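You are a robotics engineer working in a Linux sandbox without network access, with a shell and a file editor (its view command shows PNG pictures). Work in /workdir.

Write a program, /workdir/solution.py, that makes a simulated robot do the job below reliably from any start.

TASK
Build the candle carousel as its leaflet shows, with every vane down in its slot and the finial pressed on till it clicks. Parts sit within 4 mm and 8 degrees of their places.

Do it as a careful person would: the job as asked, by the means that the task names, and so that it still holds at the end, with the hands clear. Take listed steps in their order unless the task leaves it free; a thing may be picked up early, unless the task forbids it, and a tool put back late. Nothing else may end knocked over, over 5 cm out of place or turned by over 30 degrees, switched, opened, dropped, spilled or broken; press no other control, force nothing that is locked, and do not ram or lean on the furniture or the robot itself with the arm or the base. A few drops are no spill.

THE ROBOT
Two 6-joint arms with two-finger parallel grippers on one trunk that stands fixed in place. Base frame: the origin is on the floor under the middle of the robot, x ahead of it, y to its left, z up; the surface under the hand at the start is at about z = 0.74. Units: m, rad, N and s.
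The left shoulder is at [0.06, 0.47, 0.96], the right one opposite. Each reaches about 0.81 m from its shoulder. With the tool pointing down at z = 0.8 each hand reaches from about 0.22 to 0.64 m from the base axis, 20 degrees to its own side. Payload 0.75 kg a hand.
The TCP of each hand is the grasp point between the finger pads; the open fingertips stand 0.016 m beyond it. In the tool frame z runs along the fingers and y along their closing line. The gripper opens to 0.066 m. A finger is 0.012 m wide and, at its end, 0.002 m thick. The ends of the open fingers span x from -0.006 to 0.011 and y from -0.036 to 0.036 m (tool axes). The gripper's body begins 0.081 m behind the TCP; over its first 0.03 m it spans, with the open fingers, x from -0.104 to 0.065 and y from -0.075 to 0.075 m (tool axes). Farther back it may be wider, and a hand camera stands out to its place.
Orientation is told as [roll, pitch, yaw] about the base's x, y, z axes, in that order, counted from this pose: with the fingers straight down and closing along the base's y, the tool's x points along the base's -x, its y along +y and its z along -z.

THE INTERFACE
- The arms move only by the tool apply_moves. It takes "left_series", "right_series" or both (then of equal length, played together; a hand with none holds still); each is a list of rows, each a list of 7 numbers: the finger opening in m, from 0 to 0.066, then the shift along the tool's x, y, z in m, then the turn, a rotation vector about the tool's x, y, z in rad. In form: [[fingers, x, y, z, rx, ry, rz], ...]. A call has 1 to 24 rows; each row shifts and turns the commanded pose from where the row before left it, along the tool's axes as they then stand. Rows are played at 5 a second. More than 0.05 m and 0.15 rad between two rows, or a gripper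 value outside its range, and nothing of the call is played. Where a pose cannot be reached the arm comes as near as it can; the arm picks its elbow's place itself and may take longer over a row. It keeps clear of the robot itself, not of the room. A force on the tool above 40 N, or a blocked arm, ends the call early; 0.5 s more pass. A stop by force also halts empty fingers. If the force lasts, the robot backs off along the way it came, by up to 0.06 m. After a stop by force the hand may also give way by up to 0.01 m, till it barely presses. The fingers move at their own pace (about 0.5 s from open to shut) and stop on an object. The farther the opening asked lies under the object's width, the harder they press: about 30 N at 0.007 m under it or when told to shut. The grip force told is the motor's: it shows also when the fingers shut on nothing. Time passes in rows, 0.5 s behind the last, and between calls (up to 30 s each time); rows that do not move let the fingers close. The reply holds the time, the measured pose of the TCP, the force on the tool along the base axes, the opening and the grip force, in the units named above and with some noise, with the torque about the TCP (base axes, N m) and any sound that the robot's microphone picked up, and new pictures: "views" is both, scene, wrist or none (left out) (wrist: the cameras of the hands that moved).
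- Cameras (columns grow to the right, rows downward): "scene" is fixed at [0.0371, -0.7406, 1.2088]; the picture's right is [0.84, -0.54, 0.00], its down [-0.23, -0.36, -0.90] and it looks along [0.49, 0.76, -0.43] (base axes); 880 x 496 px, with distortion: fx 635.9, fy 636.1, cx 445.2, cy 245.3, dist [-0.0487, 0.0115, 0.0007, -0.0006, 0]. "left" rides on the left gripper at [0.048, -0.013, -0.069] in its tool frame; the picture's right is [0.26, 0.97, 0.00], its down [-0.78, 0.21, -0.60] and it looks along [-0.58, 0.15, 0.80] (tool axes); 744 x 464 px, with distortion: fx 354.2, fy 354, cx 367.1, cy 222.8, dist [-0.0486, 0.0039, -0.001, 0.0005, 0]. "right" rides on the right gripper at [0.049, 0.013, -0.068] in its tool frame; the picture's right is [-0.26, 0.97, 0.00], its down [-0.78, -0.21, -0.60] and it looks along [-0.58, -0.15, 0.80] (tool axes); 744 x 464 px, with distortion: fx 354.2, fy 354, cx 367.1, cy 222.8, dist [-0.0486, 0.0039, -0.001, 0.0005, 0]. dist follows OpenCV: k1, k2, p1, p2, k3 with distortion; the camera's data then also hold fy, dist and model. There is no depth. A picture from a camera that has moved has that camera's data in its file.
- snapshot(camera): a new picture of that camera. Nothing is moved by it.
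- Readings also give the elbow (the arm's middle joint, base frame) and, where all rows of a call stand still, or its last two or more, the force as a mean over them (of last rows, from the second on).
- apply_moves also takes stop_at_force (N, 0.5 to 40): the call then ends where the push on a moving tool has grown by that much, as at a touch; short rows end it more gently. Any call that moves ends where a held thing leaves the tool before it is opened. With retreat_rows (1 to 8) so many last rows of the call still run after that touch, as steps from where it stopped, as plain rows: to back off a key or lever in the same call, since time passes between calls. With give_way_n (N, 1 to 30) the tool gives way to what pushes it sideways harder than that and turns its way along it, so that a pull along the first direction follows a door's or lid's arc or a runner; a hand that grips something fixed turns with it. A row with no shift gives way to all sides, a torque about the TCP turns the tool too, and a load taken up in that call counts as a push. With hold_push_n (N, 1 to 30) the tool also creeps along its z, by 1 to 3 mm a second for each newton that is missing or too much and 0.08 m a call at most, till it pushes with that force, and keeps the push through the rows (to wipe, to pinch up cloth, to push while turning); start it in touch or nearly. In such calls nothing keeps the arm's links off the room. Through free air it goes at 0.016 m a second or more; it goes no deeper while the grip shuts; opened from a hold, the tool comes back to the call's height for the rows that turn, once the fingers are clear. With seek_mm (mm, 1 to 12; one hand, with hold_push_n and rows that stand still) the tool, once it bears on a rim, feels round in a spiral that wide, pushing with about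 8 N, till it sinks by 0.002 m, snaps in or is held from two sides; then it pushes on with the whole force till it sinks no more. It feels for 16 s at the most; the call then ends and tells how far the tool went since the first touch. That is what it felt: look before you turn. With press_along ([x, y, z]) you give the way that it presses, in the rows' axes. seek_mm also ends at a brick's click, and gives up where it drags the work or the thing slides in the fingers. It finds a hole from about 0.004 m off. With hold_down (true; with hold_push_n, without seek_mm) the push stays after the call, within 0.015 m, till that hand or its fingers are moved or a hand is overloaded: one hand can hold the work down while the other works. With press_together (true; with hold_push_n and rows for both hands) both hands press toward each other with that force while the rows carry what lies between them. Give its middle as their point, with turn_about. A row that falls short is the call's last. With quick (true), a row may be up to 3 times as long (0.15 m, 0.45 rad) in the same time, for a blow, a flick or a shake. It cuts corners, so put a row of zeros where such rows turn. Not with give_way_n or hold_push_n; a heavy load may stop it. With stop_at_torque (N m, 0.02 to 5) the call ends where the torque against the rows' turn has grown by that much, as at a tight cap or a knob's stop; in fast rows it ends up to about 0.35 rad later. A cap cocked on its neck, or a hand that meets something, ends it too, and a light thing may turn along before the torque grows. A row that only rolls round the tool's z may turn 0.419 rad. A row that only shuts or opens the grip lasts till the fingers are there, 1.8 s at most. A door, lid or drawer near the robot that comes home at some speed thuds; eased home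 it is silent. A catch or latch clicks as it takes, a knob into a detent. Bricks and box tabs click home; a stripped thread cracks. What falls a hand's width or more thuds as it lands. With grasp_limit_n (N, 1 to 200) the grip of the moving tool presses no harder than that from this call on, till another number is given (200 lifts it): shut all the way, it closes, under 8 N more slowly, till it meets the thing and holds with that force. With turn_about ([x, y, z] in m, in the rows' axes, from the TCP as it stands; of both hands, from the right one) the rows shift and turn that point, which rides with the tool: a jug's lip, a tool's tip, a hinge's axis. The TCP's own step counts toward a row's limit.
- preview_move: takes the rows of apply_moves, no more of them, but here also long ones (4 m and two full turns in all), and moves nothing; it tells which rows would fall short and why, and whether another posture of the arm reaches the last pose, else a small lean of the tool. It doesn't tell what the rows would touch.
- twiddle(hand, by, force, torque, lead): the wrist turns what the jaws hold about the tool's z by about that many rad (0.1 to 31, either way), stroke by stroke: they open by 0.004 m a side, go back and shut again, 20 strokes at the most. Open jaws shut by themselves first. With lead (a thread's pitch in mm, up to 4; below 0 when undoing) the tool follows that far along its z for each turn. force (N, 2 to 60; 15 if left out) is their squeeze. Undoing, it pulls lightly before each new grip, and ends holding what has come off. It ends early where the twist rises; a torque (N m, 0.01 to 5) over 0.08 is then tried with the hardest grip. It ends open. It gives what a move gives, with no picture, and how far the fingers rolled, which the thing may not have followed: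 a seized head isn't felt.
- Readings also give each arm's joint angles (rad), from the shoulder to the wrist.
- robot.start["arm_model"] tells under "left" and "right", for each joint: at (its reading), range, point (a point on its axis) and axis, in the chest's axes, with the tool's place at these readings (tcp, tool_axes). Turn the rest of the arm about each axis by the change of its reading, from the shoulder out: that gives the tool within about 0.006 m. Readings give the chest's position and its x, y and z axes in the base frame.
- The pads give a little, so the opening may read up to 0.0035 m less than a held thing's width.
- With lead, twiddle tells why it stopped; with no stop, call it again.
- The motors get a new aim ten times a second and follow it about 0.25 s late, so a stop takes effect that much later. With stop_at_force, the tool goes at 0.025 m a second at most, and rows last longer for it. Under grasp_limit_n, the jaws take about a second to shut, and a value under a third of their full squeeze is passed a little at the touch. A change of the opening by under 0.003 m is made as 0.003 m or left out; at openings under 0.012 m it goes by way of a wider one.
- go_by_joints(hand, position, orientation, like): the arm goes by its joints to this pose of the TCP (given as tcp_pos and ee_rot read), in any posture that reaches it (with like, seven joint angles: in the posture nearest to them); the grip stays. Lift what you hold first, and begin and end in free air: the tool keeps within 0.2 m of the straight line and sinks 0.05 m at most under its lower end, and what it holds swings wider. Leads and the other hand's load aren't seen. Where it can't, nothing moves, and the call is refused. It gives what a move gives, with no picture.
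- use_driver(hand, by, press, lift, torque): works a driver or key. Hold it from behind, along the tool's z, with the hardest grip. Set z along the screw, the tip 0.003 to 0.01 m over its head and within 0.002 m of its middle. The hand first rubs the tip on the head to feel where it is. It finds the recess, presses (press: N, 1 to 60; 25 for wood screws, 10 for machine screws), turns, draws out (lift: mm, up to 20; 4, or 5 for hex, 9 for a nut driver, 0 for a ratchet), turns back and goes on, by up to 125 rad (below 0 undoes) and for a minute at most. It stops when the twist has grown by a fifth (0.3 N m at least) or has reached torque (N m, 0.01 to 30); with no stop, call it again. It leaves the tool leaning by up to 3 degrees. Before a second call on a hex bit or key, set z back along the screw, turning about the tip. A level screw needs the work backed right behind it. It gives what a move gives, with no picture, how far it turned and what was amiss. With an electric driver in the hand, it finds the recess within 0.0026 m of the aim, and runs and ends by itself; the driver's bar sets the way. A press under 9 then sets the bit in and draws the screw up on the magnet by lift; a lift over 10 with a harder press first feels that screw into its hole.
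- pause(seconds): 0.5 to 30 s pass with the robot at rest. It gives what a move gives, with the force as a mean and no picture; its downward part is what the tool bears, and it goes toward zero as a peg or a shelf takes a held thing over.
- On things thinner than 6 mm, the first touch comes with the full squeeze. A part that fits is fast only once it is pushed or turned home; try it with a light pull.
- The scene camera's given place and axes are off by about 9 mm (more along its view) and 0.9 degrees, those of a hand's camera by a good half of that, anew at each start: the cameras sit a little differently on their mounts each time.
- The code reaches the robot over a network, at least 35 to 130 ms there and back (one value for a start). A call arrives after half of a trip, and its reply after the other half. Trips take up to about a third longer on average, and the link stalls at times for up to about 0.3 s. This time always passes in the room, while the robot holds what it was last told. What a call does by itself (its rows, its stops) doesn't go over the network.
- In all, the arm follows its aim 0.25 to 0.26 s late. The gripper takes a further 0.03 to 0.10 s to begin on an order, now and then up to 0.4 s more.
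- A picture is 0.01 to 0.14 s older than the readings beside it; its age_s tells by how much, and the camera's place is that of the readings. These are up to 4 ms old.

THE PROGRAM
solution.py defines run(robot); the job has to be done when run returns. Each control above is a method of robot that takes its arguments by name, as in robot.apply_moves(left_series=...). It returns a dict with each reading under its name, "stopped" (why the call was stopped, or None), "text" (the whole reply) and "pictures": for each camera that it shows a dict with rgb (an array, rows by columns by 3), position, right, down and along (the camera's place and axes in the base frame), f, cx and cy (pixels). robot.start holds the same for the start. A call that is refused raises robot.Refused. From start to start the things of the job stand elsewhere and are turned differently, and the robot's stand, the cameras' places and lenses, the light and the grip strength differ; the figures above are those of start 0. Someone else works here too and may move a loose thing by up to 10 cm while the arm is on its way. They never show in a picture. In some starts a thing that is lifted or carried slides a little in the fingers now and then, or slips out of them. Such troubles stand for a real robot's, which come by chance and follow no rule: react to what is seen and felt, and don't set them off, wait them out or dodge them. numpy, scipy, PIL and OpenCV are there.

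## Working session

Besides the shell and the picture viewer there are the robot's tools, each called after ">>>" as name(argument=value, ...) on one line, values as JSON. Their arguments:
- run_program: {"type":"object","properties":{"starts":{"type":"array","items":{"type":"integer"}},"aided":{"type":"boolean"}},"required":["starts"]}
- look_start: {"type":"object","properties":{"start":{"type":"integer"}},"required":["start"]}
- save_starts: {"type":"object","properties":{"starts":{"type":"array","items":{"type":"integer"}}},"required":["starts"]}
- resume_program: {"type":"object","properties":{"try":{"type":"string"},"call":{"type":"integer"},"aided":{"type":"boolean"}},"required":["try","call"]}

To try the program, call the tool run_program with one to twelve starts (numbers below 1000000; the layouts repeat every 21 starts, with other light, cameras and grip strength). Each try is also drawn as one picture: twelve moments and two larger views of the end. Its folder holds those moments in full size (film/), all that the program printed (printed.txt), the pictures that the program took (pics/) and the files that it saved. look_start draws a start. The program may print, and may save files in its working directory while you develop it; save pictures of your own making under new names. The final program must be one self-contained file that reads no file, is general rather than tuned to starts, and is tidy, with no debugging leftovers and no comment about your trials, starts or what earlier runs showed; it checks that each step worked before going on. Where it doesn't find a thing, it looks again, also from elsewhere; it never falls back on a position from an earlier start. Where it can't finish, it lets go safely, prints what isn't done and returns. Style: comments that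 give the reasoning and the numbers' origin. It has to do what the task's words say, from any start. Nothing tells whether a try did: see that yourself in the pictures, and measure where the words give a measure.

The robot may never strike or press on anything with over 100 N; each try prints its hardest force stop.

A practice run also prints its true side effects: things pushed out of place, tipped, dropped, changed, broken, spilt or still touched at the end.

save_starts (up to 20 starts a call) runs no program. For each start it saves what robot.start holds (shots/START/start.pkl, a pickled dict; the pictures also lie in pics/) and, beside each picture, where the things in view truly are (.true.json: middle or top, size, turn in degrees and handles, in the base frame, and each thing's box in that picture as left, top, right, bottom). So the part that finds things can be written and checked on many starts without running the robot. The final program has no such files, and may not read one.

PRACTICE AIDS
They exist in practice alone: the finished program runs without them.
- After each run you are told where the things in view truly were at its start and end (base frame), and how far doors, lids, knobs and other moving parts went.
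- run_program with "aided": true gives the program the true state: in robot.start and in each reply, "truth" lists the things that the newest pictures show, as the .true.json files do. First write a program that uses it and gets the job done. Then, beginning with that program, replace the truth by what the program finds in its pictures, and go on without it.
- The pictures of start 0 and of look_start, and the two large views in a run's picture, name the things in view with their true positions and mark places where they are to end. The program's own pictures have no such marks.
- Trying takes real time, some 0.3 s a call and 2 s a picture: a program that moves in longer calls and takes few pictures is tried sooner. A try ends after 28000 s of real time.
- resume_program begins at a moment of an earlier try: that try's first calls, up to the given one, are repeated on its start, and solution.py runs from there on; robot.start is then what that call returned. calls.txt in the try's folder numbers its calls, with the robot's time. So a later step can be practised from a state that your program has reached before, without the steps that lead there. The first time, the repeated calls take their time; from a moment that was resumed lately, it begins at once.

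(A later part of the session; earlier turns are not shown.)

>>> run_program(starts=[1,0], aided=true)

```text
start 1: the program ran to its end; ended at 246 s after 90 calls; force stops 0; side effects: none; picture: runs/010_start1/film.png
truly, at the start (base frame, m): carousel platter middle [0.515, -0.108, 0.83], turned 92.0 degrees; wooden tree middle [0.621, 0.047, 0.755], turned 81.0 degrees; wooden tree middle [0.607, 0.183, 0.768], turned -175.0 degrees; wooden tree middle [0.43, -0.04, 0.776], turned -110.0 degrees; turned post middle [0.328, -0.04, 0.818], turned -90.0 degrees; turned post middle [0.328, -0.1, 0.818], turned -90.0 degrees; cross beam middle [0.254, 0.074, 0.753], turned -107.0 degrees; small taper middle [0.253, -0.04, 0.784], turned -90.0 degrees; small taper middle [0.253, -0.09, 0.784], turned -90.0 degrees; small taper middle [0.253, -0.14, 0.784], turned -90.0 degrees; small taper middle [0.253, -0.19, 0.784], turned -90.0 degrees; rotor hub middle [0.361, -0.247, 0.762], turned 46.0 degrees; rotor vane middle [0.239, 0.222, 0.758], turned 4.0 degrees; rotor vane middle [0.296, 0.427, 0.758], turned -101.0 degrees; rotor vane middle [0.294, 0.31, 0.767], turned 0.0 degrees; rotor vane middle [0.373, 0.453, 0.758], turned -104.0 degrees
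truly, at the end (base frame, m): carousel platter middle [0.515, -0.108, 0.83], turned 92.0 degrees; wooden tree middle [0.621, 0.047, 0.755], turned 81.0 degrees; wooden tree middle [0.607, 0.183, 0.768], turned -175.0 degrees; wooden tree middle [0.43, -0.04, 0.776], turned -110.0 degrees; turned post middle [0.328, -0.04, 0.818], turned -90.0 degrees; turned post middle [0.316, -0.085, 0.819], turned -94.0 degrees; cross beam middle [0.254, 0.074, 0.753], turned -107.0 degrees; small taper middle [0.253, -0.04, 0.784], turned -90.0 degrees; small taper middle [0.253, -0.09, 0.784], turned -90.0 degrees; small taper middle [0.253, -0.14, 0.784], turned -90.0 degrees; small taper middle [0.253, -0.19, 0.784], turned -90.0 degrees; rotor hub middle [0.361, -0.247, 0.762], turned 46.0 degrees; rotor vane middle [0.239, 0.222, 0.758], turned 4.0 degrees; rotor vane middle [0.296, 0.427, 0.758], turned -101.0 degrees; rotor vane middle [0.294, 0.31, 0.767], turned 0.0 degrees; rotor vane middle [0.373, 0.453, 0.758], turned -104.0 degrees
fix True [ 0.07 -0.01 -0.08  0.07 -0.    0.08]
fix True [ 0.21 -0.39 -0.24  2.32  1.69  0.1 ]
[[-0.9  0.7 -0.5 -0.6  1.1 -4.3  2.   0.5 -0.1  0.2 -0.2 -0.   0.1  0.5]
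 [ 1.1  1.5  0.2 -0.5 -1.  -0.   8.   0.9 -0.4 -0.   0.3 -0.1  0.3 -0.3]
 [-0.3  1.6  0.5 -0.1 -0.5  1.1  2.   0.4 -0.4  0.1  0.  -0.9  0.   0.6]
 [-0.6 -1.4  1.6 -1.7  0.7  0.2  4.   0.4 -0.2  0.2 -0.3 -0.3  0.2  0.4]
 [ 0.7  0.3  2.2 -0.6 -1.6 -0.4  2.   0.4 -0.1 -0.1  0.1 -0.6 -0.2  0.7]
 [-1.7 -1.  -0.5  0.2 -0.3 -0.2  0.   0.5  0.2  0.1 -0.3 -0.2 -0.8 -0.5]
 [-0.3 -0.3 -0.2 -0.4 -1.3 -1.2  2.   0.2 -0.2 -0.4 -0.4  0.5 -0.6  0.2]
 [-0.6  0.3 -0.6 -0.  -0.4 -0.3  0.   0.4 -0.4 -0.3  0.2 -1.  -0.4 -0.4]
 [-0.3  0.2 -0.3  0.7 -0.3  1.3  2.   0.3  0.  -0.3  0.1  0.1 -0.7  0.6]
 [ 0.7 -0.5 -1.5  0.  -0.  -1.1  0.   0.3 -0.2 -0.3 -0.1 -0.5 -0.8 -0.6]]
{'left': [array([ 0.9,  2.9, -0.5,  2.5, -0.8,  4.1]), array([ 1.2,  0. , -1.8, -4.6,  1.4, -2.4])], 'right': [array([ 0. ,  1.7, -2. ,  2.7,  0.8,  0.8]), array([ 0.7,  0.9, -0.6, -0.3, -1. , -0.6])]} 157.32525992393494 214.3
[0.11, -0.1, 0.85] right hand would fall short: row 8, 9, 10, 11, 12 (row 8: the arm would meet the robot's body; short by 0.021 m and 0.035 rad; no clear posture reaches the last pose from here)
[0.11, -0.1, 0.78] right hand would fall short: row 6, 7, 8, 9, 10, 11, 12 (row 6: the arm would meet the robot's body; short by 0.005 m and 0.017 rad; no clear posture reaches the last pose from here)
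[0.2, -0.1, 0.79] right hand would fall short: row 8, 9, 10, 11, 12 (row 8: the arm would meet the robot's body; short by 0.01 m and 0.035 rad; no clear posture reaches the last pose from here)
[0.11, -0.1, 1.0] every row is in reach
every row is in reach

start 0: the program ran to its end; ended at 205 s after 72 calls; force stops 0; side effects: none; picture: runs/010_start0/film.png
truly, at the start (base frame, m): carousel platter middle [0.608, -0.32, 0.83], turned -90.0 degrees; wooden tree middle [0.75, -0.226, 0.75], turned 83.0 degrees; wooden tree middle [0.708, -0.189, 0.768], turned 179.0 degrees; wooden tree middle [0.617, -0.223, 0.776], turned -132.0 degrees; turned post middle [0.428, -0.19, 0.818], turned -90.0 degrees; turned post middle [0.428, -0.25, 0.818], turned -90.0 degrees; cross beam middle [0.363, -0.074, 0.753], turned 114.0 degrees; small taper middle [0.353, -0.19, 0.784], turned -90.0 degrees; small taper middle [0.353, -0.24, 0.784], turned -90.0 degrees; small taper middle [0.353, -0.29, 0.784], turned -90.0 degrees; small taper middle [0.353, -0.34, 0.784], turned -90.0 degrees; rotor hub middle [0.499, -0.356, 0.763], turned -172.0 degrees; rotor vane middle [0.414, 0.285, 0.758], turned 176.0 degrees; rotor vane middle [0.367, 0.197, 0.758], turned 0.0 degrees; rotor vane middle [0.618, 0.255, 0.759], turned 101.0 degrees; rotor vane middle [0.482, 0.163, 0.761], turned 21.0 degrees
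truly, at the end (base frame, m): carousel platter middle [0.608, -0.32, 0.83], turned -90.0 degrees; wooden tree middle [0.75, -0.226, 0.75], turned 83.0 degrees; wooden tree middle [0.708, -0.189, 0.768], turned 179.0 degrees; wooden tree middle [0.617, -0.223, 0.776], turned -132.0 degrees; turned post middle [0.428, -0.19, 0.818], turned -90.0 degrees; turned post middle [0.428, -0.25, 0.818], turned -90.0 degrees; cross beam middle [0.363, -0.074, 0.753], turned 114.0 degrees; small taper middle [0.353, -0.19, 0.784], turned -90.0 degrees; small taper middle [0.353, -0.24, 0.784], turned -90.0 degrees; small taper middle [0.353, -0.29, 0.784], turned -90.0 degrees; small taper middle [0.353, -0.34, 0.784], turned -90.0 degrees; rotor hub middle [0.499, -0.356, 0.763], turned -172.0 degrees; rotor vane middle [0.414, 0.285, 0.758], turned 176.0 degrees; rotor vane middle [0.367, 0.197, 0.758], turned 0.0 degrees; rotor vane middle [0.618, 0.255, 0.759], turned 101.0 degrees; rotor vane middle [0.482, 0.163, 0.761], turned 21.0 degrees
fix True [-0.   -0.   -0.08  0.13 -0.11 -0.  ]
fix True [ 0.23 -0.15 -0.09  1.06  0.94 -0.16]
[[-1.  -0.3 -1.9  0.2 -0.1  0.2  0.   0.3 -0.1  0.1  0.3  0.2  0.2  1. ]
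 [-2.   0.5  1.5 -0.3  0.8 -0.8  8.   0.5 -0.2  0.2  0.2  0.3  0.3 -0.7]
 [ 0.4  0.9 -1.7 -0.1  0.1 -0.4  0.   0.2  0.2  0.1  0.1  0.2  0.3  1.4]
 [ 0.2  0.9 -1.2  0.3  0.3 -1.3  1.   0.4 -0.   0.3 -0.  -0.3  0.7 -0.3]
 [-0.6  2.  -2.3 -0.2 -0.4 -1.   0.   0.4 -0.3  0.5 -0.4 -0.2  0.1  0.7]
 [-1.2 -0.8 -0.8  0.4 -0.4 -0.6  1.   0.3 -0.1 -0.2 -0.1 -0.4 -0.3  0.3]
 [-0.3 -1.4 -1.  -0.1  0.   1.   0.   0.3 -0.  -0.2 -0.1  0.2 -0.6  1.5]
 [-0.1 -0.9 -0.8  0.2 -0.9 -0.4  5.   0.4 -0.1 -0.1  0.2 -0.1 -0.2  1.6]
 [-1.  -1.  -0.5 -0.4 -1.  -1.4  1.   0.4 -0.1 -0.2 -0.3 -0.6 -0.4  0.9]
 [-0.5 -0.1  0.6 -0.8 -1.6 -2.3  2.   0.4 -0.1 -0.3  0.3 -0.7  0.1 -1.2]]
{'left': [array([-0.6,  4.5, -3.3, -1.5,  2. , -3. ]), array([ 1.2,  1.3, -5.3, -1.3,  2.6,  0.2])], 'right': [array([ 0.6,  4.6, -2.8,  1.5,  1.1,  2.8]), array([ 1.2,  0.9, -3.7,  0.4,  2.1,  1. ])]} 147.08014583587646 205.2
```

```bash
cd /workdir; wc -l src/*.py; cat src/10_geom.py src/15_colour.py
```

```text
  180 src/10_geom.py
   45 src/15_colour.py
  190 src/20_calib.py
  174 src/30_shape.py
   70 src/35_parts.py
  161 src/50_fit.py
  231 src/55_find.py
   18 src/56_kinds.py
  198 src/60_rig.py
 1267 total
"""Builds the candle carousel in the order of its leaflet."""
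import itertools
from functools import cached_property

import cv2
import numpy as np
from scipy import ndimage
from scipy.spatial import ConvexHull, cKDTree
from scipy.spatial.transform import Rotation

cv2.setNumThreads(1)
MM = 1e-3
DEG = np.pi / 180
EX, EY, EZ = np.eye(3)


# ---------------------------------------------------------------------------------------------
# Poses (4 x 4 matrices; most helpers also take stacks of them)
# ---------------------------------------------------------------------------------------------

def norm(v):
    return np.sqrt((np.asarray(v) ** 2).sum(-1))


def unit(v):
    return np.asarray(v) / np.maximum(norm(v), 1e-12)[..., None]


def cross(a, b):
    a, b = np.asarray(a), np.asarray(b)
    return np.stack([a[..., 1] * b[..., 2] - a[..., 2] * b[..., 1],
                     a[..., 2] * b[..., 0] - a[..., 0] * b[..., 2],
                     a[..., 0] * b[..., 1] - a[..., 1] * b[..., 0]], -1)


def wrap(angle, period=2 * np.pi):
    return (angle + period / 2) % period - period / 2


def turn(axis, angle):
    """Pose that turns about the x (0), y (1) or z (2) axis."""
    c, s = np.cos(angle), np.sin(angle)
    T = np.zeros(np.shape(angle) + (4, 4))
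    i, j = (axis + 1) % 3, (axis + 2) % 3
    T[..., axis, axis] = T[..., 3, 3] = 1
    T[..., i, i] = T[..., j, j] = c
    T[..., i, j], T[..., j, i] = -s, s
    return T


def shift(v):
    v = np.asarray(v, float)
    T = np.zeros(v.shape[:-1] + (4, 4)) + np.eye(4)
    T[..., :3, 3] = v
    return T


def pose(R, p):
    T = shift(np.broadcast_to(p, np.broadcast_shapes(np.shape(R)[:-1], np.shape(p))))
    T[..., :3, :3] = R[..., :3, :3]
    return T


def inv(T):
    R = np.swapaxes(T[..., :3, :3], -1, -2)
    return pose(R, -(R @ T[..., :3, 3:])[..., 0])


def apply(T, P):
    """Points P in the frame(s) T."""
    return P @ np.swapaxes(T[..., :3, :3], -1, -2) + (T[:3, 3] if T.ndim == 2 else T[..., None, :3, 3])


def rotation(v):
    return Rotation.from_rotvec(v).as_matrix()


def rotvec(R):
    return Rotation.from_matrix(R[..., :3, :3]).as_rotvec()


def twist(x):
    """Pose from a shift x[:3] and a rotation vector x[3:]."""
    x = np.asarray(x, float)
    return pose(rotation(x[..., 3:]), x[..., :3])


def between(A, B):
    """The twist, in A's axes, that leads from A to B."""
    D = inv(A) @ B
    return np.concatenate([D[..., :3, 3], rotvec(D)], -1)


def blend(A, B, fractions):
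    return A @ twist(np.multiply.outer(fractions, between(A, B)))


def swing(a, b):
    """The smallest rotation that takes direction a to direction b."""
    axis = cross(a, b)
    if norm(axis) < 1e-9:
        axis = 1e-9 * cross(a, EX if abs(a[0]) < .9 else EY)
    return rotation(unit(axis) * np.arctan2(norm(axis), np.dot(a, b)))


def angle_between(a, b):
    return np.arctan2(norm(cross(a, b)), (np.asarray(a) * b).sum(-1))


def heading(v):
    return np.arctan2(v[..., 1], v[..., 0])


def grid(*axes):
    """All combinations of the given values, as one flat array for each."""
    return [a.ravel() for a in np.meshgrid(*axes, indexing='ij')]


# ---------------------------------------------------------------------------------------------
# Arm kinematics (link lengths and ranges are those of robot.start["arm_model"])
# ---------------------------------------------------------------------------------------------

HANDS = ('left', 'right')
OTHER = {'left': 'right', 'right': 'left'}
SHOULDER = {'left': np.array([.06, .47, .96]), 'right': np.array([.06, -.47, .96])}
UPPER_ARM, FOREARM, WRIST_TO_TCP = np.array([.05955, 0, .3]), .3, .1997
JOINT_AXES = (2, 1, 1, 2, 1, 2)
JOINT_LOW = np.array([-3.054, -1.815, .035, -3.054, -1.833, -3.054])
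JOINT_HIGH = np.array([3.054, 1.222, 3.107, 3.054, 2.199, 3.054])
POINTING_DOWN = np.diag([-1., 1, -1, 1])


def link_frames(hand, q):
    """The frame after each of the six joints, and last that of the tool."""
    q = np.asarray(q)
    T, frames = shift(SHOULDER[hand]), []
    links = (None, UPPER_ARM, FOREARM * EZ, None, None, WRIST_TO_TCP * EZ)
    for j, link in enumerate(links):
        T = T @ turn(JOINT_AXES[j], q[..., j])
        frames.append(T)
        if link is not None:
            T = T @ shift(link)
    return frames + [T]


def forward(hand, q):
    return link_frames(hand, q)[-1]


def inverse(hand, T):
    """Joint angles (elbow up, wrist not flipped) for tool poses; stretched where out of reach."""
    w = T[..., :3, 3] - WRIST_TO_TCP * T[..., :3, 2] - SHOULDER[hand]
    upper, kink = norm(UPPER_ARM), np.arctan2(UPPER_ARM[0], UPPER_ARM[2])
    bend = np.arccos(np.clip(((w ** 2).sum(-1) - upper ** 2 - FOREARM ** 2) / (2 * upper * FOREARM), -1, 1))
    waist, elbow = heading(w), bend + kink
    shoulder = (np.arctan2(norm(w[..., :2]), w[..., 2]) - kink
                - np.arctan2(FOREARM * np.sin(bend), upper + FOREARM * np.cos(bend)))
    M = np.swapaxes(turn(2, waist) @ turn(1, shoulder + elbow), -1, -2) @ T
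    return np.stack([waist, shoulder, elbow, np.arctan2(M[..., 1, 2], M[..., 0, 2]),
                     np.arccos(np.clip(M[..., 2, 2], -1, 1)),
                     np.arctan2(M[..., 2, 1], -M[..., 2, 0])], -1)


def jacobian(hand, q, point=None):
    """Shift of a point on the tool (default: the TCP) and turn, in base axes, for each joint."""
    frames = link_frames(hand, q)
    point = frames[-1][:3, 3] if point is None else point
    axes = np.array([F[:3, a] for F, a in zip(frames, JOINT_AXES)])
    origins = np.array([F[:3, 3] for F in frames[:6]])
    return np.vstack([cross(axes, point - origins).T, axes.T])


def read_pose(reply, hand):
    R = Rotation.from_euler('xyz', reply[hand + '_ee_rot']).as_matrix()
    return pose(R @ POINTING_DOWN[:3, :3], reply[hand + '_tcp_pos'])


def tool_turn(azimuth, tilt, roll=0.):
    """Tool orientation: pointing down, then tilted up towards the azimuth and rolled."""
    return turn(2, azimuth) @ turn(1, -np.asarray(tilt)) @ POINTING_DOWN @ turn(2, roll)
# ---------------------------------------------------------------------------------------------
# Colours
# ---------------------------------------------------------------------------------------------

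COLOURS = BLACK, RED, ORANGE, GREEN, CREAM, BRASS, WALNUT, WHITE, STEEL, BLUE = range(10)
MAT_RGB = np.array([90., 108, 123])
# Mean and spread of each material's tone, measured in pictures in which the mat has MAT_RGB.
TONES = np.array([
    [3.65, .05, .06, .40, .06, .07], [4.30, .88, .10, .40, .24, .10], [4.55, .33, .43, .28, .06, .09],
    [4.20, -.42, .36, .25, .13, .10], [5.08, .10, .27, .18, .045, .06], [4.45, .28, .95, .45, .10, .28],
    [4.32, .29, .20, .22, .055, .055], [5.24, .04, .08, .14, .03, .03], [4.60, .08, .07, .28, .06, .06],
    [4.68, -.17, -.12, .20, .04, .03]])


def tone(rgb):
    """Brightness, red over green and green over blue, all as logarithms."""
    r, g, b = np.moveaxis(np.log(rgb + np.float32(7)), -1, 0)
    return np.stack([(r + g + b) / 3, r - g, g - b], -1)


def colour_table():
    """The chance (0 to 255) of each material for 64 steps of red, green and blue."""
    tones = tone(np.stack(grid(*[np.arange(1.5, 256, 4, np.float32)] * 3), -1))
    fit = np.stack([(1 + (((tones - t[:3]) / t[3:]) ** 2).sum(1) / 8) ** -5.5 / t[3:].prod() ** .5 for t in TONES], -1)
    return (255 * fit / (fit.sum(1, keepdims=True) + .02)).astype(np.uint8)


COLOUR_TABLE = colour_table()


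def colour_index(rgb):
    steps = rgb.astype(np.int32) >> 2
    return steps[..., 0] << 12 | steps[..., 1] << 6 | steps[..., 2]


def likeness(rgb, colour):
    return COLOUR_TABLE[colour_index(rgb), colour] / 255


def mat_gain(rgb):
    """Factors that undo a picture's exposure and colour cast; None if it shows too little mat."""
    pixels = rgb[::4, ::4].reshape(-1, 3)
    bright, red, green = tone(pixels).T
    pixels = pixels[(abs(bright - 4.9) < .4) & (abs(red + .17) < .14) & (abs(green + .12) < .09)]
    return MAT_RGB / np.median(pixels, 0) if len(pixels) > 600 else None
```

```bash
cd /workdir; cat src/20_calib.py src/30_shape.py
```

```text
# ---------------------------------------------------------------------------------------------
# Pictures and self-calibration
# ---------------------------------------------------------------------------------------------

# The hand cameras' nominal places in the tool frame, from the robot's data.
NOMINAL_EYE = {'left': twist([.0477, -.0125, -.0694, -.5438, -.4180, 1.2640]),
               'right': twist([.0477, .0125, -.0694, -.4489, -.5817, 1.7597])}


class Stance:
    """One arm at rest: its joint readings, its finger opening and where its tool truly is."""

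    def __init__(self, hand, q, opening, T):
        self.hand, self.q, self.opening, self.T = hand, q, opening, T


class View:
    """A picture of a hand camera, with the stances of both arms at that moment."""

    def __init__(self, picture, hand, stances, eyes, gain):
        self.rgb, self.hand, self.stances, self.eyes = picture['rgb'], hand, stances, eyes
        own = mat_gain(self.rgb)
        self.gain = gain if own is None else own
        self.f = np.array([picture['f'], picture['fy']])
        self.centre = np.array([picture['cx'], picture['cy']])
        self.dist = np.array(picture['dist'])
        self.size = np.array(self.rgb.shape[1::-1])

    @property
    def T(self):
        return self.stances[self.hand].T @ self.eyes[self.hand]

    @cached_property
    def smooth(self):
        return np.minimum(cv2.GaussianBlur(np.float32(self.rgb * self.gain), (0, 0), .6) + .5, 255).astype(np.uint8)

    def grippers(self):
        """What of the robot may be in the way, as (shape, pose, margin)."""
        other = self.stances[OTHER[self.hand]]
        return [(PALM, other.T, 2 * MM)] + [(finger, T, .7 * MM) for stance in self.stances.values()
                                            for finger, T in finger_poses(stance.T, stance.opening)]

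    def pixels(self, C):
        """Pixels of points given in the camera's frame; far off for those out of its view."""
        z = np.maximum(C[..., 2], 1e-4)
        x, y = np.clip(C[..., 0] / z, -2, 2), np.clip(C[..., 1] / z, -2, 2)
        k1, k2, p1, p2 = self.dist[:4]
        r2 = x * x + y * y
        scale = 1 + r2 * (k1 + k2 * r2) + 2 * (p1 * y + p2 * x)
        return np.stack([x * scale + p2 * r2, y * scale + p1 * r2], -1) * self.f + self.centre

    def project(self, P):
        return self.pixels(apply(inv(self.T), P))

    def contains(self, uv, margin=0):
        return ((uv >= margin) & (uv <= self.size - 1 - margin)).all(-1)

    def undistorted(self, uv):
        K = np.array([[self.f[0], 0, self.centre[0]], [0, self.f[1], self.centre[1]], [0, 0, 1]])
        return cv2.undistortPoints(np.asarray(uv, float).reshape(-1, 1, 2), K, self.dist)[:, 0]

    def rays(self, uv):
        xy = self.undistorted(uv)
        return unit(np.c_[xy, np.ones(len(xy))] @ self.T[:3, :3].T)


def feature_tracks(views):
    """SIFT points seen in three or more views, as rows (view, track, x, y)."""
    sift, found = cv2.SIFT_create(1500, contrastThreshold=.02), []
    for view in views:
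        keys, desc = sift.detectAndCompute(cv2.cvtColor(view.rgb, cv2.COLOR_RGB2GRAY), None)
        if len(keys) < 20:
            found.append(None)
            continue
        # OpenCV's SIFT doubles the picture first, which moves its points by a quarter pixel.
        found.append((view.undistorted(np.array([k.pt for k in keys]) - .25),
                      np.sqrt(desc / desc.sum(1, keepdims=True))))
    parent = {}

    def root(a):
        while parent.setdefault(a, a) != a:
            a = parent[a]
        return a

    for i, j in itertools.combinations([k for k, f in enumerate(found) if f], 2):
        alike = found[i][1] @ found[j][1].T
        b = alike.argmax(1)
        second, best = np.partition(alike, -2, axis=1)[:, -2:].T
        # What keeps its place in the picture is the camera's own gripper.
        moved = norm(found[i][0] - found[j][0][b]) > 3 / views[i].f[0]
        a = np.nonzero((1 - best < .6 * (1 - second)) & (alike.argmax(0)[b] == np.arange(len(b))) & moved)[0]
        if len(a) < 15:
            continue
        b = b[a]
        E, inliers = cv2.findEssentialMat(found[i][0][a], found[j][0][b], np.eye(3), cv2.USAC_FAST,
                                          .99, 1 / views[i].f[0], 200)
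        if E is None or inliers.sum() < 15:
            continue
        for x, y in zip(a[inliers[:, 0] > 0], b[inliers[:, 0] > 0]):
            parent[root((i, x))] = root((j, y))
    groups = {}
    for a in list(parent):
        groups.setdefault(root(a), []).append(a)
    tracks = [g for g in groups.values() if len(g) >= 3 and len({i for i, _ in g}) == len(g)]
    return np.array([(i, n, *found[i][0][x]) for n, g in enumerate(tracks) for i, x in g])


class Calibration:
    """What lies between the readings and the truth: joint offsets and the cameras' mounts.

    Both stay the same during a job, so they follow from how the fixed room moves through
    pictures taken in different postures (bundle adjustment)."""

    OFFSET_SPREAD = np.array([.03, .03, .03, .06, .03, .03])
    REST = np.array([.3 * MM] * 3 + [1e-3] * 3)   # what such a model leaves unexplained

    def __init__(self):
        self.offsets = {h: np.zeros(6) for h in HANDS}
        self.eyes = {h: NOMINAL_EYE[h].copy() for h in HANDS}
        self.eye_spread = {h: np.array([4 * MM] * 3 + [.015] * 3) for h in HANDS}
        self.cloud = np.zeros((0, 3))

    def tool(self, hand, q):
        return forward(hand, q + self.offsets[hand])

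    def adjust(self, views, tracks):
        """Fit offsets and mounts to the tracks; gives the number of good points in each view."""
        vi, pi, seen = tracks[:, 0].astype(int), tracks[:, 1].astype(int), tracks[:, 2:]
        n_views, n_points, f = len(views), pi.max() + 1, views[0].f[0]
        eyes = {h: self.eyes[h].copy() for h in HANDS}
        spread = np.concatenate([np.r_[self.OFFSET_SPREAD, self.eye_spread[h]] for h in HANDS]
                                + [self.REST] * n_views)
        x = np.zeros(len(spread))
        x[0:6], x[12:18] = self.offsets['left'], self.offsets['right']

        def cameras():
            T, M = np.zeros((n_views, 4, 4)), np.zeros((n_views, 6, len(x)))
            for i, view in enumerate(views):
                h, k, own = view.hand, 12 * HANDS.index(view.hand), slice(24 + 6 * i, 30 + 6 * i)
                q = view.stances[h].q + x[k:k + 6]
                T[i] = forward(h, q) @ eyes[h] @ twist(x[k + 6:k + 12] + x[own])
                M[i, :, k:k + 6] = jacobian(h, q, T[i, :3, 3])
                M[i, :, k + 6:k + 12] = M[i, :, own] = np.kron(np.eye(2), T[i, :3, :3])
            return T, M.reshape(6 * n_views, -1)

        def summed(index, count, values):
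            total = np.zeros((count,) + values.shape[1:])
            np.add.at(total, index, values)
            return total

        # First guess of each point: where its rays pass nearest, pulled weakly to 0.4 m away.
        T, M = cameras()
        rays = unit(np.einsum('nij,nj->ni', T[vi, :3, :3], np.c_[seen, np.ones(len(seen))]))
        across = np.eye(3) * 1.003 - rays[:, :, None] * rays[:, None]
        X = np.linalg.solve(summed(pi, n_points, across),
                            summed(pi, n_points, across @ (T[vi, :3, 3] + .4 * rays)[..., None]))[..., 0]
        for step in range(24):
            gate = max(.8, 30 * .75 ** step)
            arm = X[pi] - T[vi, :3, 3]
            C = np.einsum('nji,nj->ni', T[vi, :3, :3], arm)
            z = np.maximum(C[:, 2:], .03)
            miss = (C[:, :2] / z - seen) * f
            JX = np.concatenate([np.eye(2) / z[..., None], -(C[:, :2] / z ** 2)[..., None]], 2)
            JX = f * JX @ T[vi, :3, :3].transpose(0, 2, 1)
            JC = np.concatenate([-JX, cross(JX, arm[:, None])], 2)
            w = ((C[:, 2] > .03) / (gate ** 2 + (miss ** 2).sum(1)) * 4)[:, None, None]
            JXw, JCw = w * JX.transpose(0, 2, 1), w * JC.transpose(0, 2, 1)
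            V = np.linalg.inv(summed(pi, n_points, JXw @ JX) + 100 * np.eye(3))
            gX = summed(pi, n_points, JXw @ miss[..., None])
            B = np.zeros((n_points, n_views, 6, 3))
            B[pi, vi] = JCw @ JX
            B = B.reshape(n_points, -1, 3)
            BV = B @ V
            S = -np.tensordot(BV, B, ([0, 2], [0, 2]))
            for i, U in enumerate(summed(vi, n_views, JCw @ JC)):
                S[6 * i:6 * i + 6, 6 * i:6 * i + 6] += U
            g = summed(vi, n_views, JCw @ miss[..., None]).ravel() - (BV @ gX).sum(0)[:, 0]
            H = M.T @ S @ M + np.diag(spread ** -2)
            dx = -np.linalg.solve(H, M.T @ g + x / spread ** 2)
            X -= (V @ (gX + (M @ dx @ B)[..., None]))[..., 0]
            x += dx
            T, M = cameras()
        for k, h in zip((0, 12), HANDS):
            self.offsets[h], self.eyes[h] = x[k:k + 6], eyes[h] @ twist(x[k + 6:k + 12])
        for view, camera in zip(views, T):
            view.stances[view.hand].T = camera @ inv(self.eyes[view.hand])
        good = norm(miss) < 1.5
        sure = (np.bincount(pi, good, n_points) >= 3) & (np.einsum('nii->n', V) < (4 * MM) ** 2)
        self.cloud, self.x, self.sd = X[sure], x, np.sqrt(np.diag(np.linalg.inv(H)))
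        return np.bincount(vi, good, n_views)
# ---------------------------------------------------------------------------------------------
# Shapes: their outlines as a camera sees them, what they hide, and points on their surface
# ---------------------------------------------------------------------------------------------

MOST_PLANES = 18


def spaced(length, step):
    n = max(1, int(round(length / step)))
    return (np.arange(n) + .5) / n


class Piece:
    """Part of a shape. Rows of `edges`: point, direction, the two faces' normals, colour."""

    def __init__(self):
        self.edges, self.limbs, self.hulls, self.skin = [], [], [], []

    def add_edge(self, P, along, n1, n2, colour):
        self.edges.append(np.hstack(np.broadcast_arrays(P, along, n1, n2) + (np.full((len(P), 1), colour),)))

    def add_skin(self, P, normal, colour):
        self.skin.append(np.hstack(np.broadcast_arrays(P, normal) + (np.full((len(P), 1), colour),)))


class Turned(Piece):
    """A solid of revolution; the profile (radius, height) runs outwards, up and back in."""

    def __init__(self, colour, profile, at=(0, 0, 0), step=1.5):
        super().__init__()
        at, profile = np.array(at, float), np.array(profile, float)
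        steps = np.diff(profile, axis=0)
        normals = unit(steps[:, ::-1] * [1, -1])

        def ring(radius, height, fractions):
            out = np.c_[np.cos(2 * np.pi * fractions), np.sin(2 * np.pi * fractions), 0 * fractions]
            return at + radius * out + height * EZ, out

        for k, ((r, z), (dr, dz), (nr, nz)) in enumerate(zip(profile, steps, normals)):
            if k and r > 0 and angle_between(np.r_[normals[k - 1], 0], [nr, nz, 0]) > 25 * DEG:
                P, out = ring(r, z, spaced(max(2 * np.pi * r, 10 * step), step))
                before = normals[k - 1, 0] * out + normals[k - 1, 1] * EZ
                self.add_edge(P, cross(EZ, out), before, nr * out + nz * EZ, colour)
            if dz > 0:
                for t in spaced(np.hypot(dr, dz), step):
                    self.limbs.append([at[0], at[1], at[2] + z + t * dz, r + t * dr, nr, nz, colour])
                corners = np.arange(16) / 16
                self.hulls.append(np.vstack([ring(r, z, corners)[0], ring(r + dr, z + dz, corners)[0]]))
            if dz >= 0:
                for t in spaced(np.hypot(dr, dz), 2 * step):
                    P, out = ring(r + t * dr, z + t * dz, spaced(max(2 * np.pi * (r + t * dr), 12 * step), 2 * step))
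                    self.add_skin(P, nr * out + nz * EZ, colour)


class Solid(Piece):
    """The convex solid round the given corners."""

    def __init__(self, colour, corners, step=1.5):
        super().__init__()
        corners = np.array(corners, float)
        hull = ConvexHull(corners)
        self.hulls.append(corners)
        normals = hull.equations[:, :3]
        for i, (face, neighbours) in enumerate(zip(hull.simplices, hull.neighbors)):
            for k, j in enumerate(neighbours):
                if j > i and angle_between(normals[i], normals[j]) > 1 * DEG:
                    a, b = corners[np.delete(face, k)]
                    self.add_edge(a + np.outer(spaced(norm(b - a), step), b - a), unit(b - a),
                                  normals[i], normals[j], colour)
        for plane in distinct(hull.equations):
            u = unit(cross(plane[:3], EX if abs(plane[0]) < .9 else EY))
            axes = np.array([u, cross(plane[:3], u)])
            flat = corners[abs(corners @ plane[:3] + plane[3]) < 1e-3] @ axes.T
            if len(flat):
                spans = [lo + (hi - lo) * spaced(hi - lo, 2 * step) for lo, hi in zip(flat.min(0), flat.max(0))]
                P = np.c_[tuple(grid(*spans))] @ axes - plane[3] * plane[:3]
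                self.add_skin(P[(P @ normals.T + hull.equations[:, 3]).max(1) < 1e-3], plane[:3], colour)


class Hole(Piece):
    """The rim of a hole in a level face; its corners run anticlockwise seen from outside."""

    def __init__(self, colour, corners, facing=EZ, step=1.5):
        super().__init__()
        corners = np.array(corners, float)
        for a, b in zip(corners, np.roll(corners, -1, 0)):
            along = unit(b - a)
            self.add_edge(a + np.outer(spaced(norm(b - a), step), b - a), along, facing, cross(facing, along), colour)


def distinct(planes):
    return planes[np.unique(planes.round(4) + 0., axis=0, return_index=True)[1]]


def box(x, y, z):
    return np.array(list(itertools.product(x, y, z)), float)


def circle(radius, z, at=(0, 0), n=16, start=0.):
    a = start + np.arange(n) * 2 * np.pi / n
    return np.c_[at[0] + radius * np.cos(a), at[1] + radius * np.sin(a), np.full(n, z)]


class Shape:
    """A rigid thing made of pieces. These are given in millimetres, and kept in metres."""

    def __init__(self, *pieces):
        def gather(name, width, lengths):
            rows = np.vstack([np.zeros((0, width))] + [r for p in pieces for r in getattr(p, name)])
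            rows[:, :lengths] *= MM
            return rows

        self.edges, self.limbs, self.skin = gather('edges', 13, 3), gather('limbs', 7, 4), gather('skin', 7, 3)
        hulls = [h * MM for p in pieces for h in p.hulls]
        self.corners = np.vstack(hulls)
        self.planes = np.tile([0, 0, 0, -1.], (len(hulls), MOST_PLANES, 1))
        for planes, corners in zip(self.planes, hulls):
            found = distinct(ConvexHull(corners / MM).equations) * [1, 1, 1, MM]
            planes[:len(found)] = found
        self.centres = np.array([(h.min(0) + h.max(0)) / 2 for h in hulls])
        self.radii = np.array([norm(h - c).max() for h, c in zip(hulls, self.centres)])
        self.middle = (self.corners.min(0) + self.corners.max(0)) / 2
        self.radius = norm(self.corners - self.middle).max()
        # What lies inside another piece is no part of the surface.
        self.edges = self.edges[self.distance(self.edges[:, :3]) > -.2 * MM]
        self.skin = self.skin[self.distance(self.skin[:, :3] + .4 * MM * self.skin[:, 3:6]) > 0]

    def distance(self, P):
        """Signed distance of points from the surface (too small, if anything, near corners)."""
        nearest = np.full(P.shape[:-1], np.inf)
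        for planes in self.planes:
            planes = planes[norm(planes[:, :3]) > 0]
            nearest = np.minimum(nearest, (P @ planes[:, :3].T + planes[:, 3]).max(-1))
        return nearest

    def outline(self, eye):
        """Edges that face the eye: points, directions, outward normals, colours, and whether
        each borders on the background rather than on another face."""
        P, along, n1, n2 = (self.edges[:, k:k + 3] for k in (0, 3, 6, 9))
        to_eye = unit(eye - P)
        c1, c2 = (n1 * to_eye).sum(1), (n2 * to_eye).sum(1)
        border = c1 * c2 < 0
        # A face seen almost edge-on puts two edges on one another; the inner one is left out.
        keep = border | ((np.minimum(c1, c2) > .2) & ((n1 * n2).sum(1) < .8))
        found = [(P[keep], along[keep], (n1 + n2)[keep], self.edges[keep, 12], border[keep])]
        axis, radius, nr, nz, colour = self.limbs[:, :3], *self.limbs[:, 3:].T
        to_eye = eye - axis
        cosine = (radius - to_eye[:, 2] * nz / nr) / np.maximum(norm(to_eye[:, :2]), 1e-6)
        keep = abs(cosine) < .98
        for side in (1, -1):
            a = heading(to_eye[keep]) + side * np.arccos(cosine[keep])
            out = np.c_[np.cos(a), np.sin(a), 0 * a]
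            normal = nr[keep, None] * out + nz[keep, None] * EZ
            found.append((axis[keep] + radius[keep, None] * out, cross(normal, cross(EZ, out)), normal,
                          colour[keep], np.ones(len(a), bool)))
        return [np.concatenate(column) for column in zip(*found)]

    def hides(self, P, eye, margin=-.12 * MM):
        """Which points are hidden from the eye by this shape, grown by the margin."""
        hidden = np.zeros(len(P), bool)
        ray = P - eye
        length, to_centre = norm(ray), self.centres - eye
        ahead = np.clip(ray @ to_centre.T / length[:, None], 0, length[:, None])
        aside = (to_centre ** 2).sum(1) - 2 * ahead * (ray @ to_centre.T) / length[:, None] + ahead ** 2
        i, k = np.nonzero(aside < (self.radii + max(margin, 0)) ** 2)
        if len(i):
            height = (self.planes[..., :3] @ eye + self.planes[..., 3] - margin)[k]
            slope = (self.planes[k, :, :3] @ ray[i, :, None])[..., 0]
            with np.errstate(divide='ignore', invalid='ignore'):
                at = -height / slope
            enter = np.where(slope < 0, at, 0).max(1)
            leave = np.where(slope > 0, at, 1).min(1)
            hidden[i[np.maximum(enter, 0) < np.minimum(leave, 1)]] = True
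        return hidden
```

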